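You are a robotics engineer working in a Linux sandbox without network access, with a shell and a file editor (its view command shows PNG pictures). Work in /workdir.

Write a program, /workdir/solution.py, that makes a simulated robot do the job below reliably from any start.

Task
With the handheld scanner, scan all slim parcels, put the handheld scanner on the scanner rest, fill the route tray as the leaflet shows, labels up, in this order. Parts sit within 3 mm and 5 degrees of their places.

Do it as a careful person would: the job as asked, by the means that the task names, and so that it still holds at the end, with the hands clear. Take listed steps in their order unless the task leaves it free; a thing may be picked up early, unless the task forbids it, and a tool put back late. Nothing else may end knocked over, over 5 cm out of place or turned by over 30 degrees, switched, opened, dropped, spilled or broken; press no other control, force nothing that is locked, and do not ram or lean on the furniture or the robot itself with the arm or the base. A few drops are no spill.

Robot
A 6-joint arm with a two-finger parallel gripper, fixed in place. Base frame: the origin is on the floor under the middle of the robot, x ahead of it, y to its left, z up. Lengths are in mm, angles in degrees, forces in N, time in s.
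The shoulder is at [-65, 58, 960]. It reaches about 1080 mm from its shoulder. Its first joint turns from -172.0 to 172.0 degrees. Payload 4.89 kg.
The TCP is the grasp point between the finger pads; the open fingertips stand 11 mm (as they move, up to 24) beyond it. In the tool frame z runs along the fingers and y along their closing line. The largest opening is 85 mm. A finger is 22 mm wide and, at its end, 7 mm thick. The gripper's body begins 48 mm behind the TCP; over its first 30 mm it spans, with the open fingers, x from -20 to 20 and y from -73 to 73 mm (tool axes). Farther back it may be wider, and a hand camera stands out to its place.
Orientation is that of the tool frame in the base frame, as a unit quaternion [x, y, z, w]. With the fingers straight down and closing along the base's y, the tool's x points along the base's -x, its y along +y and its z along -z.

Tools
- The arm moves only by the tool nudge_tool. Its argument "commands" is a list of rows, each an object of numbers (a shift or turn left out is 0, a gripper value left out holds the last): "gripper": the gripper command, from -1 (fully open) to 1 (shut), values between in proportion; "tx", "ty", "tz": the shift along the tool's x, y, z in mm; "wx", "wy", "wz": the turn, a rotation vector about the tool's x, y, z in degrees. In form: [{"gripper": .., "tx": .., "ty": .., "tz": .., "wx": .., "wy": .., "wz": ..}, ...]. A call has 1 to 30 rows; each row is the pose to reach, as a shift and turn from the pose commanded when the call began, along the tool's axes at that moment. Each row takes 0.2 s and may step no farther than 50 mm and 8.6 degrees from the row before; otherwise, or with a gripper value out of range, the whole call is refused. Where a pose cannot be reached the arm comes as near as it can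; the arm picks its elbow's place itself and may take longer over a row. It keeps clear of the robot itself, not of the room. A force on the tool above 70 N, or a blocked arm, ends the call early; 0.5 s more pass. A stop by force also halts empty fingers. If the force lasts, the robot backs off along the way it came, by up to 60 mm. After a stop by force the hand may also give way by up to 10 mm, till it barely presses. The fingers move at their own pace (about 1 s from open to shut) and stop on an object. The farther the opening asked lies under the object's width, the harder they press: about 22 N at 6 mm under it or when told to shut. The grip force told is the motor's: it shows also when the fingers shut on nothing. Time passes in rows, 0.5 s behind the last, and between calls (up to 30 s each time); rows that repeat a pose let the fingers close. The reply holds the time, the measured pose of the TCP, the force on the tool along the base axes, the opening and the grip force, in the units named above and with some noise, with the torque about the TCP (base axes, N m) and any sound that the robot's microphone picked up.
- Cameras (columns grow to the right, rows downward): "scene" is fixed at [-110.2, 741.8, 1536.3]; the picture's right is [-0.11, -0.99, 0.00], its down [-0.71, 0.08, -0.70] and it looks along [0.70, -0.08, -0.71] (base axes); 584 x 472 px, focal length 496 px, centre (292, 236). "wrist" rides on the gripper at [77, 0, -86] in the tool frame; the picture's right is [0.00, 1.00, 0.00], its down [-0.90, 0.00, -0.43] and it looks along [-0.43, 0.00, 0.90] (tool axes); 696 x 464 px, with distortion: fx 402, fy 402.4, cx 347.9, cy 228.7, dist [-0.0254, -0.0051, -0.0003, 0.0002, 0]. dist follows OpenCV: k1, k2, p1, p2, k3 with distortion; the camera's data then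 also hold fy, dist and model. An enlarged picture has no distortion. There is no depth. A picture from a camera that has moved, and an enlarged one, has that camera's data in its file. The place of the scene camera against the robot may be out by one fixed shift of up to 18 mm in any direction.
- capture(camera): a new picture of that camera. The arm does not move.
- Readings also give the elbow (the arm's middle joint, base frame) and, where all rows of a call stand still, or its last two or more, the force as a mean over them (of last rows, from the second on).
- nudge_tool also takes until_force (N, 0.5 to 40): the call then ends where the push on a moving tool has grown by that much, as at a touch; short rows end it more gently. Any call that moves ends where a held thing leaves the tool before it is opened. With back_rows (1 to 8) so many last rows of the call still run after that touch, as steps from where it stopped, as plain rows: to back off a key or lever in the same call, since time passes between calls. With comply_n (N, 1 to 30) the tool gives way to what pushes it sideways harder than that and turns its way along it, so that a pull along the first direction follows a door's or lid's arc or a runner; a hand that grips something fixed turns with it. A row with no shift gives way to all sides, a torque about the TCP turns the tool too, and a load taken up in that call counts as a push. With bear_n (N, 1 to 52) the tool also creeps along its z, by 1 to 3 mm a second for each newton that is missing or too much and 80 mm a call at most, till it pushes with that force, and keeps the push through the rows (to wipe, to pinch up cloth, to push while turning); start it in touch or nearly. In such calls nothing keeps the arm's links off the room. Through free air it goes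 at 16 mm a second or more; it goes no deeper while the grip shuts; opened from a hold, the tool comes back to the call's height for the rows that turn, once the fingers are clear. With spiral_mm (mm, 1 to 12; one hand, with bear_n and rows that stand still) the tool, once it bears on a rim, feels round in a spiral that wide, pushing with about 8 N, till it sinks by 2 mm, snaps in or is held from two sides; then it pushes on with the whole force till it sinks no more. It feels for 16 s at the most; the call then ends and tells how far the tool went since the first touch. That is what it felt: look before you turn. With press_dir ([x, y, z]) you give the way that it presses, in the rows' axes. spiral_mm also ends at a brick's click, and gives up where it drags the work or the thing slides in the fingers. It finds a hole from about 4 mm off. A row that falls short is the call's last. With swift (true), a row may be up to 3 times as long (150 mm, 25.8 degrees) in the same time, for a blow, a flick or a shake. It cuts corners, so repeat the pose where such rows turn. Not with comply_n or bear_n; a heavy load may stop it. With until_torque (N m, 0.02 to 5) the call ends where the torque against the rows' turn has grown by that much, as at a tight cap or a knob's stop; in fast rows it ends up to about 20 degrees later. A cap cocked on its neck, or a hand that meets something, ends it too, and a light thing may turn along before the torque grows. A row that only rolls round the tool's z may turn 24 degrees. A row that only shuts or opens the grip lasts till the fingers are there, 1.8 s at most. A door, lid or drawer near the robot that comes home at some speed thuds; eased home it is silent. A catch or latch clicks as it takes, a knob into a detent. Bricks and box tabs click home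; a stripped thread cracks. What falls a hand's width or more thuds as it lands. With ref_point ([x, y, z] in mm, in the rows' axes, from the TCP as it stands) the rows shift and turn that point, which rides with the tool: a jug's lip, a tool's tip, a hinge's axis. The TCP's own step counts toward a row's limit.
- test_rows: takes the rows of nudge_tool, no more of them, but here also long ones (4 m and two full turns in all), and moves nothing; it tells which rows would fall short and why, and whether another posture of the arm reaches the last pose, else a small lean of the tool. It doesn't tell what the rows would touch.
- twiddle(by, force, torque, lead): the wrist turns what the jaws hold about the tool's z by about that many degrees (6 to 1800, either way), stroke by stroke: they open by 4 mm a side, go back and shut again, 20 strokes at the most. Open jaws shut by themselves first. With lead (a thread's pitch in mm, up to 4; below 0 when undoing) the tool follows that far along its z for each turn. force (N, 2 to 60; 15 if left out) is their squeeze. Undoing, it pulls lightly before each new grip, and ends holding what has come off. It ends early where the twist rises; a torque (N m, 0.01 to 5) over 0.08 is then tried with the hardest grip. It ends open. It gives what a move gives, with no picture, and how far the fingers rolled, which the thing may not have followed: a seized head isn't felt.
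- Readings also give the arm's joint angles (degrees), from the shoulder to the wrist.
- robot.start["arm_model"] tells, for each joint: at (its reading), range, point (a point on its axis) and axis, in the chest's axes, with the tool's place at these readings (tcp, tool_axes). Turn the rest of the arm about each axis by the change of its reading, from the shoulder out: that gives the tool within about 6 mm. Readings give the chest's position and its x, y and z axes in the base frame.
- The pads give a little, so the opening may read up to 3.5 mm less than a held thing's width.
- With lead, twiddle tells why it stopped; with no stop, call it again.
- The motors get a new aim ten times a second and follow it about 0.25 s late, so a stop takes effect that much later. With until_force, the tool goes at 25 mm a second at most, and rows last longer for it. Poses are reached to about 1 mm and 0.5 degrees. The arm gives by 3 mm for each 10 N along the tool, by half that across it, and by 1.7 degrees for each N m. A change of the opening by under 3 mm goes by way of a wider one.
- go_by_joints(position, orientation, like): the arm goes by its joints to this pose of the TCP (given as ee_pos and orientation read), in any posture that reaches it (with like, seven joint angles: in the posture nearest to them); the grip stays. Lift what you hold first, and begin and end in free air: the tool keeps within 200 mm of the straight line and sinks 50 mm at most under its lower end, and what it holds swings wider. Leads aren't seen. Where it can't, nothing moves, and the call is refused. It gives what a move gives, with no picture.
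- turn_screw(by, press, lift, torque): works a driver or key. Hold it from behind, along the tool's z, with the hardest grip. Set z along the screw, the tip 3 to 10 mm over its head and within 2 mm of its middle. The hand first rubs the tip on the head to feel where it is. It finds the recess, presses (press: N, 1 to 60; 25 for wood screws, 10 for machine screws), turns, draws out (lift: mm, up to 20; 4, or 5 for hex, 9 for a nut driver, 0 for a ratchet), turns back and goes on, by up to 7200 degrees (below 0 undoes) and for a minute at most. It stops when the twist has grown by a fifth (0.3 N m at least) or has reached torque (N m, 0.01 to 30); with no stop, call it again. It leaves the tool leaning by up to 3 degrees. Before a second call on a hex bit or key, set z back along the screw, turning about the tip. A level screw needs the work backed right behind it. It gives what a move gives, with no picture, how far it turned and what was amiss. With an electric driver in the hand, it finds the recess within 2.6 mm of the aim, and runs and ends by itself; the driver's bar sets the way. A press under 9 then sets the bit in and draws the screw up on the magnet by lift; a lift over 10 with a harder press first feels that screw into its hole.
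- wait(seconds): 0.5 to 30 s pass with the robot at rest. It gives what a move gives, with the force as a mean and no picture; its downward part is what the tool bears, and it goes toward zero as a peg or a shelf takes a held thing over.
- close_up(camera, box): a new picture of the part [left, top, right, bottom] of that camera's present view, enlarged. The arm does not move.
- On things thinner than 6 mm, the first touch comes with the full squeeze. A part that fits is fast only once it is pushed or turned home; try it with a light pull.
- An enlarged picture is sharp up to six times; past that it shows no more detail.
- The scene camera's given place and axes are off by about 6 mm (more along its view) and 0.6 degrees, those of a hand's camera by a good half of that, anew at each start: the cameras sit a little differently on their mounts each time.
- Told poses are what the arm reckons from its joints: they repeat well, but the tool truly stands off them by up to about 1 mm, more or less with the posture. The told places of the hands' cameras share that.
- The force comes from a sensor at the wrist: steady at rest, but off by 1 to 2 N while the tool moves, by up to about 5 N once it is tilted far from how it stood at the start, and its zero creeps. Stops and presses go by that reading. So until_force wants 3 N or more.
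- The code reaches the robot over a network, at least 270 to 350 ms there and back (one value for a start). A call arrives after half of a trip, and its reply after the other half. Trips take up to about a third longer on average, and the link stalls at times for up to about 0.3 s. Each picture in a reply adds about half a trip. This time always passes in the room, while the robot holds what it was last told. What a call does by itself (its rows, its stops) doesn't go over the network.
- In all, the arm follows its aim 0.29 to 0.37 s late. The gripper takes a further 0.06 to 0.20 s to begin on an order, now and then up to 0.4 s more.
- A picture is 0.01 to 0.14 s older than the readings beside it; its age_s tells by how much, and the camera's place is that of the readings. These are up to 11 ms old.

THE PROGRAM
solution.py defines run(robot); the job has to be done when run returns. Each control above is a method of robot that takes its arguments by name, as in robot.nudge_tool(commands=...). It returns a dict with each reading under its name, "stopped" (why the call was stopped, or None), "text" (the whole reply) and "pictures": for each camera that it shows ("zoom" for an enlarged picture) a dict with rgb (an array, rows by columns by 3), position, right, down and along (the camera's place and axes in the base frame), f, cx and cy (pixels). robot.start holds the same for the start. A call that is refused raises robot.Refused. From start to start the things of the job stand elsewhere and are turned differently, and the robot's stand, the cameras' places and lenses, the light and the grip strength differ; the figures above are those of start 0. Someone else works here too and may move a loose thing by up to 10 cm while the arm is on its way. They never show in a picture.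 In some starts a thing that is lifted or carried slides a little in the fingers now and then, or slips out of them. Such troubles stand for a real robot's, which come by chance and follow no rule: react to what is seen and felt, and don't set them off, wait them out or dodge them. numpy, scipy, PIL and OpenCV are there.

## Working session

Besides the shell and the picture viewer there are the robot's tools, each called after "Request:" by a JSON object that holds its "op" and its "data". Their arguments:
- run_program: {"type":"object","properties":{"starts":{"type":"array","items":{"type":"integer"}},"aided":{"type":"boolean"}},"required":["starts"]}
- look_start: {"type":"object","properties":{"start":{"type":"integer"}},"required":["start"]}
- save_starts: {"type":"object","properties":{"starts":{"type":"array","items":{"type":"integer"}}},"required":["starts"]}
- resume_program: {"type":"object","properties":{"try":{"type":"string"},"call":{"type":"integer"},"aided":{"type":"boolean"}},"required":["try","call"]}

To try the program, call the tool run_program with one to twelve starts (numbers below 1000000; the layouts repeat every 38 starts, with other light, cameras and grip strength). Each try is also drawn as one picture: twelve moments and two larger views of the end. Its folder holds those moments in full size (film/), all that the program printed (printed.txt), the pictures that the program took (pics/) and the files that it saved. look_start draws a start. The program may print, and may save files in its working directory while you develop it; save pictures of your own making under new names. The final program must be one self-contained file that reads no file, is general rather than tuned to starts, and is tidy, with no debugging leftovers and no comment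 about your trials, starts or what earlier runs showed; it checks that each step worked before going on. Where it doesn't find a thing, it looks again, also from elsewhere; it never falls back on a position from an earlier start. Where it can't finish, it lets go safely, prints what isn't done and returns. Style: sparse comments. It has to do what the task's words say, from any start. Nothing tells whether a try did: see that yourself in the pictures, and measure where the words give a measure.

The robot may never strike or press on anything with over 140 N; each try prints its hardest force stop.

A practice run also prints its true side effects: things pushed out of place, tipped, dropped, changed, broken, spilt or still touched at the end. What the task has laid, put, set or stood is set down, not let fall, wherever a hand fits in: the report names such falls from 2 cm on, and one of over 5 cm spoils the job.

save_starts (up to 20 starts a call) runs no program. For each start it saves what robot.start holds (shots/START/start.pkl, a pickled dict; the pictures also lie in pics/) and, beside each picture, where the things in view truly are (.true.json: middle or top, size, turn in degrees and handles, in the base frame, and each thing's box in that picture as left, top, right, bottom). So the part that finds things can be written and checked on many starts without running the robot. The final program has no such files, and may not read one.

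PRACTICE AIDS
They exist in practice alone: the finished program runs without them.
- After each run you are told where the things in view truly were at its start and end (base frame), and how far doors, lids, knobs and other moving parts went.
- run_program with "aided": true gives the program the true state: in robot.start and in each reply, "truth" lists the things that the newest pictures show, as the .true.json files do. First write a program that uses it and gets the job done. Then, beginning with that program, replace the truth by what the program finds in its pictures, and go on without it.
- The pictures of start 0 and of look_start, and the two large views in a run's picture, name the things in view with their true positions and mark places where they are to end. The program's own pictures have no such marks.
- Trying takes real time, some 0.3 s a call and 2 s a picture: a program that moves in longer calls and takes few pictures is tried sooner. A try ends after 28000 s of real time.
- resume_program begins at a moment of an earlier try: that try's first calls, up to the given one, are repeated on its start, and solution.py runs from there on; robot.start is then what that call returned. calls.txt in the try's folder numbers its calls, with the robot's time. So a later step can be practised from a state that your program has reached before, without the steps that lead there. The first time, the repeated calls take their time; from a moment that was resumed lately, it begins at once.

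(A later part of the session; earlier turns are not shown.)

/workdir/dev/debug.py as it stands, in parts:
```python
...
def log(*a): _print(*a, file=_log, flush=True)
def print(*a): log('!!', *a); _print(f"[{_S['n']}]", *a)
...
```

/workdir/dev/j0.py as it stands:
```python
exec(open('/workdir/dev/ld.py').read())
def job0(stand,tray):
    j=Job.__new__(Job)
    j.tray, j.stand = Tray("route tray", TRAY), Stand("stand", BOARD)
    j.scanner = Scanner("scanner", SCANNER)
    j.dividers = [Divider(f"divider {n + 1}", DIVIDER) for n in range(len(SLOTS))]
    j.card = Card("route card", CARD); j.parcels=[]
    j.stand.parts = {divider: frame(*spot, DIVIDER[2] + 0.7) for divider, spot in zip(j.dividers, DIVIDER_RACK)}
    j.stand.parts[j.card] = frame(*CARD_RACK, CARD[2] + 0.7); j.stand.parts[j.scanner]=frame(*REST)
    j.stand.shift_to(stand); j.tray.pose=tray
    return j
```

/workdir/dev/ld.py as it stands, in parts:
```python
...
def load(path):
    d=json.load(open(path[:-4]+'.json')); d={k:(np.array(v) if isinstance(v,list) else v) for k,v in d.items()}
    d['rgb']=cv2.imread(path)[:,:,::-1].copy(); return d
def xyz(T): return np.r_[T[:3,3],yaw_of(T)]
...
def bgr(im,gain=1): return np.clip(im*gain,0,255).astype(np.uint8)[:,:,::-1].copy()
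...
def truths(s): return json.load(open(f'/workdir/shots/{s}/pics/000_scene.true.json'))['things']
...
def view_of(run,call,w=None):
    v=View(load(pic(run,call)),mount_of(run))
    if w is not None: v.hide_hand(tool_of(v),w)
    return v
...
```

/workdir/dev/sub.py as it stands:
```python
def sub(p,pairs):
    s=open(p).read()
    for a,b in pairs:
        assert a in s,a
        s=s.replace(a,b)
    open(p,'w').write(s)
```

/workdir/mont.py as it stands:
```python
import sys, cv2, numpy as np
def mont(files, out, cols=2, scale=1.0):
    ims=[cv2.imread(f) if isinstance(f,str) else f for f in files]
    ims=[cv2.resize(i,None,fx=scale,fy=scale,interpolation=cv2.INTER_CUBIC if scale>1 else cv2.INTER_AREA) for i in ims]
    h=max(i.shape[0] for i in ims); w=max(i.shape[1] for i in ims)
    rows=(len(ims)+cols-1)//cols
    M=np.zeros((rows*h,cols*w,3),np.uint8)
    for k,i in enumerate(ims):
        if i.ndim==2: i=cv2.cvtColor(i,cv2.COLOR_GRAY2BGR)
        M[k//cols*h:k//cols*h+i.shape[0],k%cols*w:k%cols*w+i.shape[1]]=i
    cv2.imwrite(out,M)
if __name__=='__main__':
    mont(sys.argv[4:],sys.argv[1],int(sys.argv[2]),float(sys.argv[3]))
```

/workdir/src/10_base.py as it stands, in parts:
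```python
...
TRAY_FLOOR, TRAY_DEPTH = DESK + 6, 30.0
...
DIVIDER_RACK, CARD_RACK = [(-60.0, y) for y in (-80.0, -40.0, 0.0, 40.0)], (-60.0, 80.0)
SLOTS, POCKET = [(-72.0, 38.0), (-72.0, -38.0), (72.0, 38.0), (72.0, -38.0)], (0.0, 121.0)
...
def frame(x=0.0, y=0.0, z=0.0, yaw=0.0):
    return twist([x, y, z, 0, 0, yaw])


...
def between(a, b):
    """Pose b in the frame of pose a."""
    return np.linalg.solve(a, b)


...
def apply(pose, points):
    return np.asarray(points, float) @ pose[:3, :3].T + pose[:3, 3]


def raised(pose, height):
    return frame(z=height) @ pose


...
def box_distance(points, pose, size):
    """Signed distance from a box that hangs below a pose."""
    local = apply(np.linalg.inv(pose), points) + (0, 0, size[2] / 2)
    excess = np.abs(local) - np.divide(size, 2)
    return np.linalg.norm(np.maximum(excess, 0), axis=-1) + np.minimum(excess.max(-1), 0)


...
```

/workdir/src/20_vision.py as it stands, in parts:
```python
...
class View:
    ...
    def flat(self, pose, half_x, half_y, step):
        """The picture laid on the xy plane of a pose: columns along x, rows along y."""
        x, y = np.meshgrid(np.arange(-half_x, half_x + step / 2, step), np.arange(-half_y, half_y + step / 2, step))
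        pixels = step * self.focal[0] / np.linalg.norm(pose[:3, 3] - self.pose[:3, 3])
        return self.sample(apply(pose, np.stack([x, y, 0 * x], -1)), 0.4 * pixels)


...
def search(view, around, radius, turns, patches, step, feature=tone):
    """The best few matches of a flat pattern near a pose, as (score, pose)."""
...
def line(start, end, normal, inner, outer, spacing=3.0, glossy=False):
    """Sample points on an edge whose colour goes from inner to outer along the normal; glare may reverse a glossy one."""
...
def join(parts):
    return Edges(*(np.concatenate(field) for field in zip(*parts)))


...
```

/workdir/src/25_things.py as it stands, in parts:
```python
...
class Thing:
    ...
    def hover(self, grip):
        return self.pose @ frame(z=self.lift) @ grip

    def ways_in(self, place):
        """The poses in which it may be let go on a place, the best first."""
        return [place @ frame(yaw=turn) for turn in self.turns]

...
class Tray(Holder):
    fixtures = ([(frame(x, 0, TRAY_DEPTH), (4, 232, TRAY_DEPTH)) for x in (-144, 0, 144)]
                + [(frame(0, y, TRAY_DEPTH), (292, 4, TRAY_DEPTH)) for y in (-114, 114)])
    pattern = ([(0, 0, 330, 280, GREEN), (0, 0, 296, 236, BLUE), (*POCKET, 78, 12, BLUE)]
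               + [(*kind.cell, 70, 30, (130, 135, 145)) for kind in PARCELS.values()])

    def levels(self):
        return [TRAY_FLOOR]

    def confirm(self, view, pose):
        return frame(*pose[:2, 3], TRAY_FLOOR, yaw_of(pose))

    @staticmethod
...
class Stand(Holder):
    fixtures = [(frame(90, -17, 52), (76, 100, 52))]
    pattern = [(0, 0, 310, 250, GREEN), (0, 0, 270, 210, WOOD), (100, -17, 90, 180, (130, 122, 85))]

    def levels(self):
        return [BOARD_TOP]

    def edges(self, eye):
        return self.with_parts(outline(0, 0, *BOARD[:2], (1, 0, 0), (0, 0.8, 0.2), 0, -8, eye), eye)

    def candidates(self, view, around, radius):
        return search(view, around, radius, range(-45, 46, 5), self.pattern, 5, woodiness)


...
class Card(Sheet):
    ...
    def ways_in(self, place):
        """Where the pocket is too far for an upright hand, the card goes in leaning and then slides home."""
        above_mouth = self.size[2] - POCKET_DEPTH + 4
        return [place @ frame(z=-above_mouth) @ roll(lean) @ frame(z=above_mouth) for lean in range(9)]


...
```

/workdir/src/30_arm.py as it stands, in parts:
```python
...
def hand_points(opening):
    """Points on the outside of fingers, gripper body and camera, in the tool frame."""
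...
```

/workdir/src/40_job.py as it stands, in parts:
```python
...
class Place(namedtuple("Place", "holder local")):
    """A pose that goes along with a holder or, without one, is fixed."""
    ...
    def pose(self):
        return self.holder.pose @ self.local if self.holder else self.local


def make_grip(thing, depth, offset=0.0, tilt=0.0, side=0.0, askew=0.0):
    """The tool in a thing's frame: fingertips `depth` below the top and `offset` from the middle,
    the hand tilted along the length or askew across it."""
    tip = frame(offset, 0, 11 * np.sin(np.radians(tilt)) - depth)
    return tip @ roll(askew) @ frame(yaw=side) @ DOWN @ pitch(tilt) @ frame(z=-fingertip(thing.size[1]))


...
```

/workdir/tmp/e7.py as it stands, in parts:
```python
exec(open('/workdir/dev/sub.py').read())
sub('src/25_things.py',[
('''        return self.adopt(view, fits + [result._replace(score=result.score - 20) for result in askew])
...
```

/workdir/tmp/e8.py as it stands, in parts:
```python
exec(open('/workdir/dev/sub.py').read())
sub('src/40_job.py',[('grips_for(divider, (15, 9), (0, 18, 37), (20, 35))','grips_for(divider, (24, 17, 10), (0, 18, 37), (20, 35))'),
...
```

View /workdir/tmp/m.png

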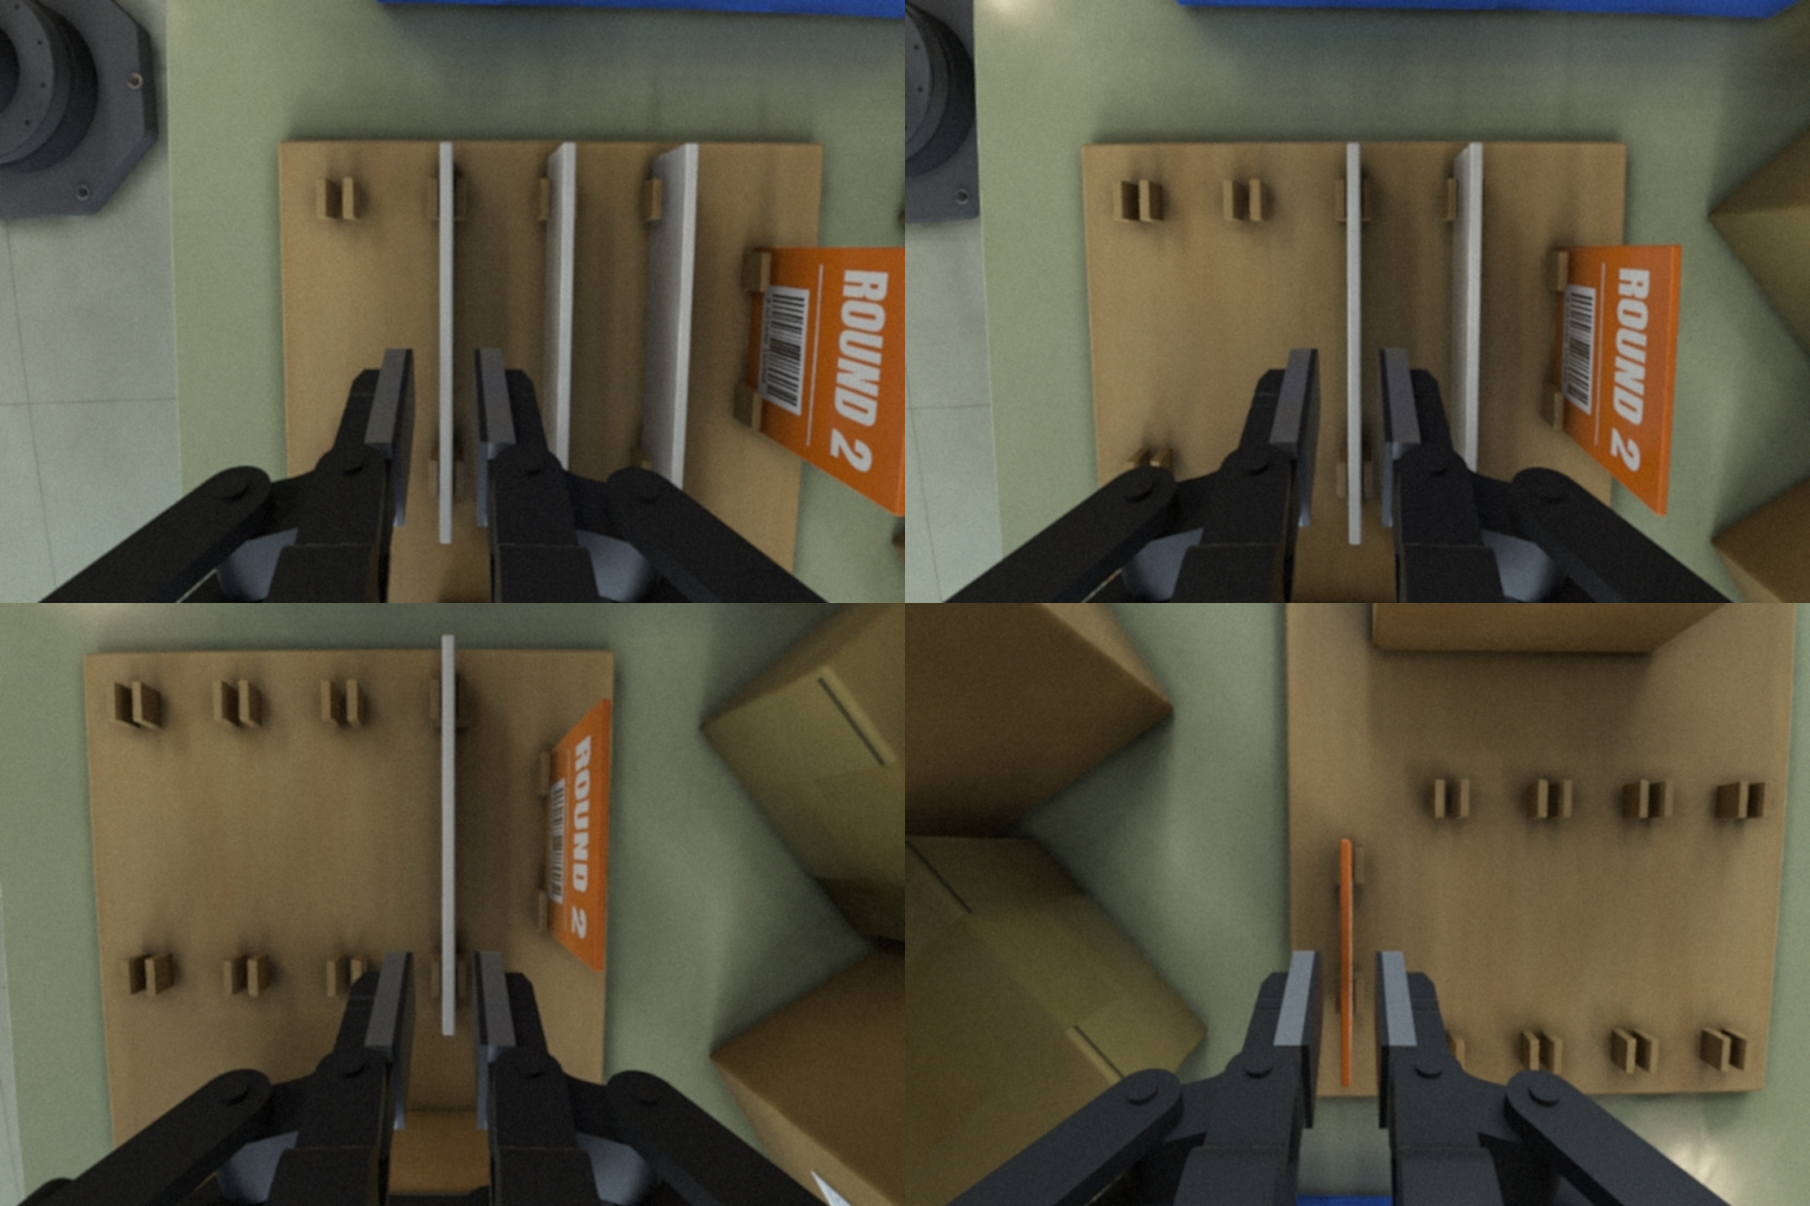

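```bash
cd /workdir && cat > tmp/a.py <<'E'
exec(open('/workdir/dev/ld.py').read())
S=frame(846.3,263.2,758,-47.86)
rows=[]
for call in (279,303):
    v=view_of('032_start10',call)
    ims=[]
    for h in (11,13,15,17):
        rgb,seen=v.flat(S@frame(-60,-40,h),62,50,0.3)
        im=bgr(rgb,1.6)
        for x in (-55,-50,-45,-40,-35,35,40,45,50,55):
            u=int(round((x+62)/0.3)); cv2.line(im,(u,0),(u,12),(0,0,255),1); cv2.line(im,(u,150),(u,156),(0,0,255),1)
        for y in (-40,0,40):
            for d in (-6.5,6.5):
                w=int(round((y+d+50)/0.3)); cv2.line(im,(0,w),(15,w),(0,255,0),1);cv2.line(im,(395,w),(410,w),(0,255,0),1)
        ims.append(im)
    rows.append(np.hstack(ims))
cv2.imwrite('tmp/m.png',np.vstack(rows))
E
python3 tmp/a.py
```

```text
(no output)
```

View /workdir/tmp/m.png

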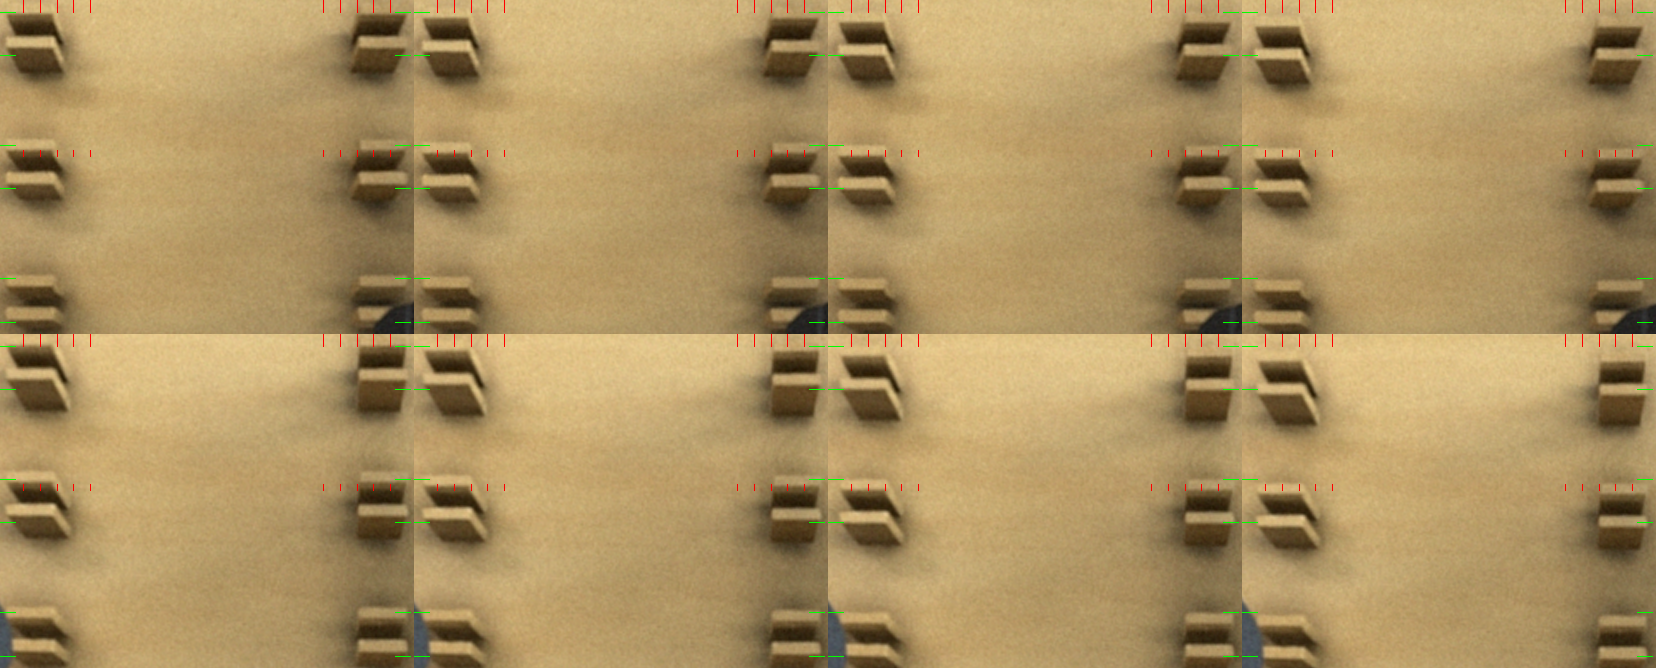

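```bash
cd /workdir; ls shots; cat > tmp/a.py <<'E'
exec(open('/workdir/dev/ld.py').read())
for s in range(20):
    try: T=truths(s)
    except Exception as e: print(s,e); continue
    if s==0: print([ (t['name']) for t in T]); print(T[0])
    d={t['name']:t for t in T}
    print(s,[(k[:12],np.round(v.get('middle',v.get('top')))[:2].tolist(),v.get('turn')) for k,v in d.items() if 'tray' in k or 'stand' in k or 'card' in k])
E
python3 tmp/a.py
```

```text
0
1
10
11
12
13
14
15
16
17
18
19
2
3
4
5
6
7
8
9
['handheld scanner', 'scanner rest', 'slim parcel', 'slim parcel', 'slim parcel', 'slim parcel', 'slim parcel', 'slim parcel', 'white divider', 'white divider', 'white divider', 'white divider', 'orange route card']
{'name': 'handheld scanner', 'centre': [883.0, 237.0, 820.0], 'size': [80.0, 160.0, 21.0], 'yaw': -42.0, 'tilt': 0, 'foot_top_z': [809.0, 831.0], 'box': [417, 121, 490, 162]}AttributeError: 'NoneType' object has no attribute 'rint'

The above exception was the direct cause of the following exception:

Traceback (most recent call last):
  File "/workdir/tmp/a.py", line 7, in <module>
    print(s,[(k[:12],np.round(v.get('middle',v.get('top')))[:2].tolist(),v.get('turn')) for k,v in d.items() if 'tray' in k or 'stand' in k or 'card' in k])
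                     ~~~~~~~~^^^^^^^^^^^^^^^^^^^^^^^^^^^^^^
TypeError: loop of ufunc does not support argument 0 of type NoneType which has no callable rint method
```

```bash
cd /workdir && cat > tmp/a.py <<'E'
exec(open('/workdir/dev/ld.py').read())
import re
lay={}
for D in sorted(glob.glob('runs/0[23]*')):
    try: L=open(D+'/log.txt').read()
    except: continue
    m=re.search(r'calibrate_camera: .* tray \[(.*?)\]',L); m2=re.search(r'track stand ok .* at \[(.*?)\]',L)
    if m and m2: lay[int(D.split('start')[1])]=(np.array(m[1].split(),float),np.array(m2[1].split(),float))
for k in sorted(lay):
    t,s=lay[k]; print(k,t,s,xyz(between(frame(*t),frame(*s))))
pickle.dump(lay,open('tmp/lay.pkl','wb'))
for s in range(20):
    T=truths(s); c=[t for t in T if 'card' in t['name']][0]; print(s,c['centre'],c['yaw'],end=' | ')
E
python3 tmp/a.py
```

```text
0 [625.23 578.19 756.   -48.53] [826.65 309.76 758.   -41.74] [334.52 -26.84   2.     6.79]
1 [590.64 473.22 756.   -48.57] [760.31 205.65 758.   -49.8 ] [312.89 -49.84   2.    -1.23]
2 [625.35 437.66 756.   -48.5 ] [838.96 142.01 758.   -46.38] [362.97 -35.92   2.     2.12]
3 [625.69 509.21 756.   -48.73] [813.88 246.03 758.   -47.39] [321.94 -32.15   2.     1.34]
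4 [626.   507.97 756.   -48.55] [810.61 222.25 758.   -46.62] [336.36 -50.77   2.     1.93]
5 [661.   330.73 756.   -48.5 ] [877.45  34.79 758.   -51.43] [365.07 -33.98   2.    -2.93]
6 [625.86 438.03 756.   -48.73] [846.66 121.54 758.   -54.59] [383.52 -42.8    2.    -5.86]
7 [660.29 474.42 756.   -48.58] [850.54 182.33 758.   -58.66] [344.9  -50.57   2.   -10.08]
8 [589.99 542.84 756.   -48.61] [812.52 207.8  758.   -53.56] [398.49 -54.57   2.    -4.95]
9 [590.88 543.64 756.   -48.79] [754.56 264.34 758.   -51.22] [317.95 -60.87   2.    -2.43]
10 [660.84 543.65 756.   -48.74] [846.13 262.99 758.   -47.89] [333.17 -45.8    2.     0.85]
11 [625.33 438.27 756.   -48.65] [816.84 140.64 758.   -53.9 ] [349.95 -52.87   2.    -5.25]
12 [662.02 543.16 756.   -48.82] [853.3  267.35 758.   -45.84] [333.53 -37.63   2.     2.98]
13 [589.37 473.66 756.   -48.71] [768.66 208.69 758.   -48.46] [317.4  -40.13   2.     0.25]
14 [695.76 437.35 756.   -48.67] [914.55 112.72 758.   -48.86] [388.26 -50.09   2.    -0.19]
15 [696.26 508.14 756.   -48.65] [881.82 203.52 758.   -53.82] [351.27 -61.95   2.    -5.17]
16 [554.24 438.22 756.   -48.53] [744.86 152.38 758.   -48.43] [340.41 -46.46   2.     0.1 ]
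17 [590.77 474.12 756.   -48.62] [761.05 198.93 758.   -49.08] [319.05 -54.15   2.    -0.46]
18 [591.32 473.72 756.   -48.62] [761.3  193.93 758.   -49.71] [322.3  -57.41   2.    -1.09]
0 [836.0, 410.0, 796.0] -42.0 | 1 [782.0, 302.0, 796.0] -50.0 | 2 [856.0, 240.0, 796.0] -47.0 | 3 [832.0, 344.0, 796.0] -47.0 | 4 [828.0, 322.0, 796.0] -47.0 | 5 [903.0, 133.0, 796.0] -52.0 | 6 [877.0, 216.0, 796.0] -55.0 | 7 [889.0, 274.0, 796.0] -59.0 | 8 [842.0, 305.0, 796.0] -54.0 | 9 [779.0, 363.0, 796.0] -51.0 | 10 [866.0, 362.0, 796.0] -48.0 | 11 [847.0, 235.0, 796.0] -54.0 | 12 [868.0, 367.0, 796.0] -46.0 | 13 [790.0, 306.0, 796.0] -49.0 | 14 [936.0, 211.0, 796.0] -49.0 | 15 [911.0, 300.0, 796.0] -54.0 | 16 [765.0, 249.0, 796.0] -49.0 | 17 [781.0, 296.0, 796.0] -49.0 | 18 [782.0, 292.0, 796.0] -50.0 | 19 [866.0, 306.0, 796.0] -50.0 | 
```

```bash
cd /workdir && python3 - <<'E'
exec(open('dev/sub.py').read())
sub('src/25_things.py',[
("""                + [(frame(0, y, TRAY_DEPTH), (292, 4, TRAY_DEPTH)) for y in (-114, 114)])
""","""                + [(frame(0, y, TRAY_DEPTH), (292, 4, TRAY_DEPTH)) for y in (-114, 114)]
                + [(frame(x + end, y, TRAY_DEPTH), (10, 12, TRAY_DEPTH)) for x, y in SLOTS for end in (-65, 65)])
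"""),
("""    fixtures = [(frame(90, -17, 52), (76, 100, 52))]
""","""    fixtures = ([(frame(90, -17, 52), (76, 100, 52))]  # the rest, and the rack's pegs with room for closing fingers
                + [(frame(x + end, y, 15), (14, 30, 15)) for x, y in DIVIDER_RACK for end in (-51.5, 51.5)])
""")])
E
cat > dev/feas.py <<'E'
exec(open('/workdir/dev/j0.py').read())
def layouts(n,seed=0):
    lay=pickle.load(open('/workdir/tmp/lay.pkl','rb')); rng=np.random.default_rng(seed)
    out=[(k,frame(*t),frame(*s)) for k,(t,s) in sorted(lay.items())]
    for i in range(n):
        t=lay[rng.choice(list(lay))][0].copy(); t[:2]+=rng.choice([-35,0,0,35],2)
        T=frame(*t); out.append((f'r{i}',T,T@frame(rng.uniform(310,400),rng.uniform(-62,-26),2,rng.uniform(-10,10))))
    return out
E
cat > tmp/a.py <<'E'
exec(open('/workdir/dev/feas.py').read())
from collections import Counter
def opts(depths,offsets,tilts,askews=(0,)):
    return sorted(product(depths, offsets, tilts, (0, 180), askews), key=lambda o: ((depths[0] - o[0]) / 3 + abs(o[1]) / 10 + abs(o[2] - tilts[0]) / 12 + abs(o[4]) / 2.5))
O=opts((15,12,9),(0,18,27,37),(20,35))
for k,T,S in layouts(0):
    j=job0(S,T)
    for n,(d,slot) in enumerate(zip(j.dividers,SLOTS)):
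        place=Place(j.tray,frame(*slot,30)); ok=[]
        for o in O:
            g=make_grip(d,*o)
            hand, solids = hand_points(d.opening), j.solids(d)
            for way in d.ways_in(place.local):
                tools=(d.pose@g,j.tray.pose@way@g)
                r=all(map(reachable,[d.hover(g),*tools,*(raised(t,d.lift) for t in tools)]))
                if r:
                    pts=np.vstack([apply(t,hand) for t in tools]); m=min(box_distance(pts,*s).min() for s in solids)
                    if m>0: ok.append((o[:4],round(m,1))); break
            if n<3 and ok: break
        if n==3 or not ok or ok[0][0][:3]!=(15,0,20): print(k,n+1,' '.join(f'{o}:{m}'.replace(' ','') for o,m in ok))
        del j.stand.parts[d]; d.pose=place.pose; j.tray.parts[d]=place.local
E
python3 tmp/a.py
```

```text
0 4 (15,37,20,0):0.6 (12,37,20,0):3.6 (9,27,20,0):0.5 (9,37,20,0):5.6
1 4 (15,37,20,0):0.6 (12,37,20,0):3.6 (9,27,20,0):0.5 (9,37,20,0):5.6
2 4 (15,37,20,0):0.6 (12,37,20,0):3.6 (9,27,20,0):0.5 (9,37,20,0):5.6
3 4 (15,37,20,0):0.6 (12,37,20,0):3.6 (9,27,20,0):0.5 (9,37,20,0):5.6
4 4 (15,37,20,0):0.6 (12,37,20,0):3.6 (9,27,20,0):0.5 (9,37,20,0):5.6
5 4 (15,37,20,0):0.6 (12,37,20,0):3.6 (9,27,20,0):0.5 (9,37,20,0):5.6
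6 4 (15,37,20,0):0.6 (12,37,20,0):3.6 (9,27,20,0):0.5 (9,37,20,0):5.6
7 4 (15,37,20,0):0.6 (12,37,20,0):3.6 (9,27,20,0):0.5 (9,37,20,0):5.6
8 4 (15,37,20,0):0.6 (12,37,20,0):3.6 (9,27,20,0):0.5 (9,37,20,0):5.6
9 4 (15,37,20,0):0.6 (12,37,20,0):3.6 (9,27,20,0):0.5 (9,37,20,0):5.6
10 4 (15,37,20,0):0.6 (12,37,20,0):3.6 (9,27,20,0):0.5 (9,37,20,0):5.6
11 4 (15,37,20,0):0.6 (12,37,20,0):3.6 (9,27,20,0):0.5 (9,37,20,0):5.6
12 4 (15,37,20,0):0.6 (12,37,20,0):3.6 (9,27,20,0):0.5 (9,37,20,0):5.6
13 4 (15,37,20,0):0.6 (12,37,20,0):3.6 (9,27,20,0):0.5 (9,37,20,0):5.6
14 4 
15 4 
16 4 (15,37,20,0):0.6 (12,37,20,0):3.6 (9,27,20,0):0.5 (9,37,20,0):5.6
17 4 (15,37,20,0):0.6 (12,37,20,0):3.6 (9,27,20,0):0.5 (9,37,20,0):5.6
18 4 (15,37,20,0):0.6 (12,37,20,0):3.6 (9,27,20,0):0.5 (9,37,20,0):5.6
```

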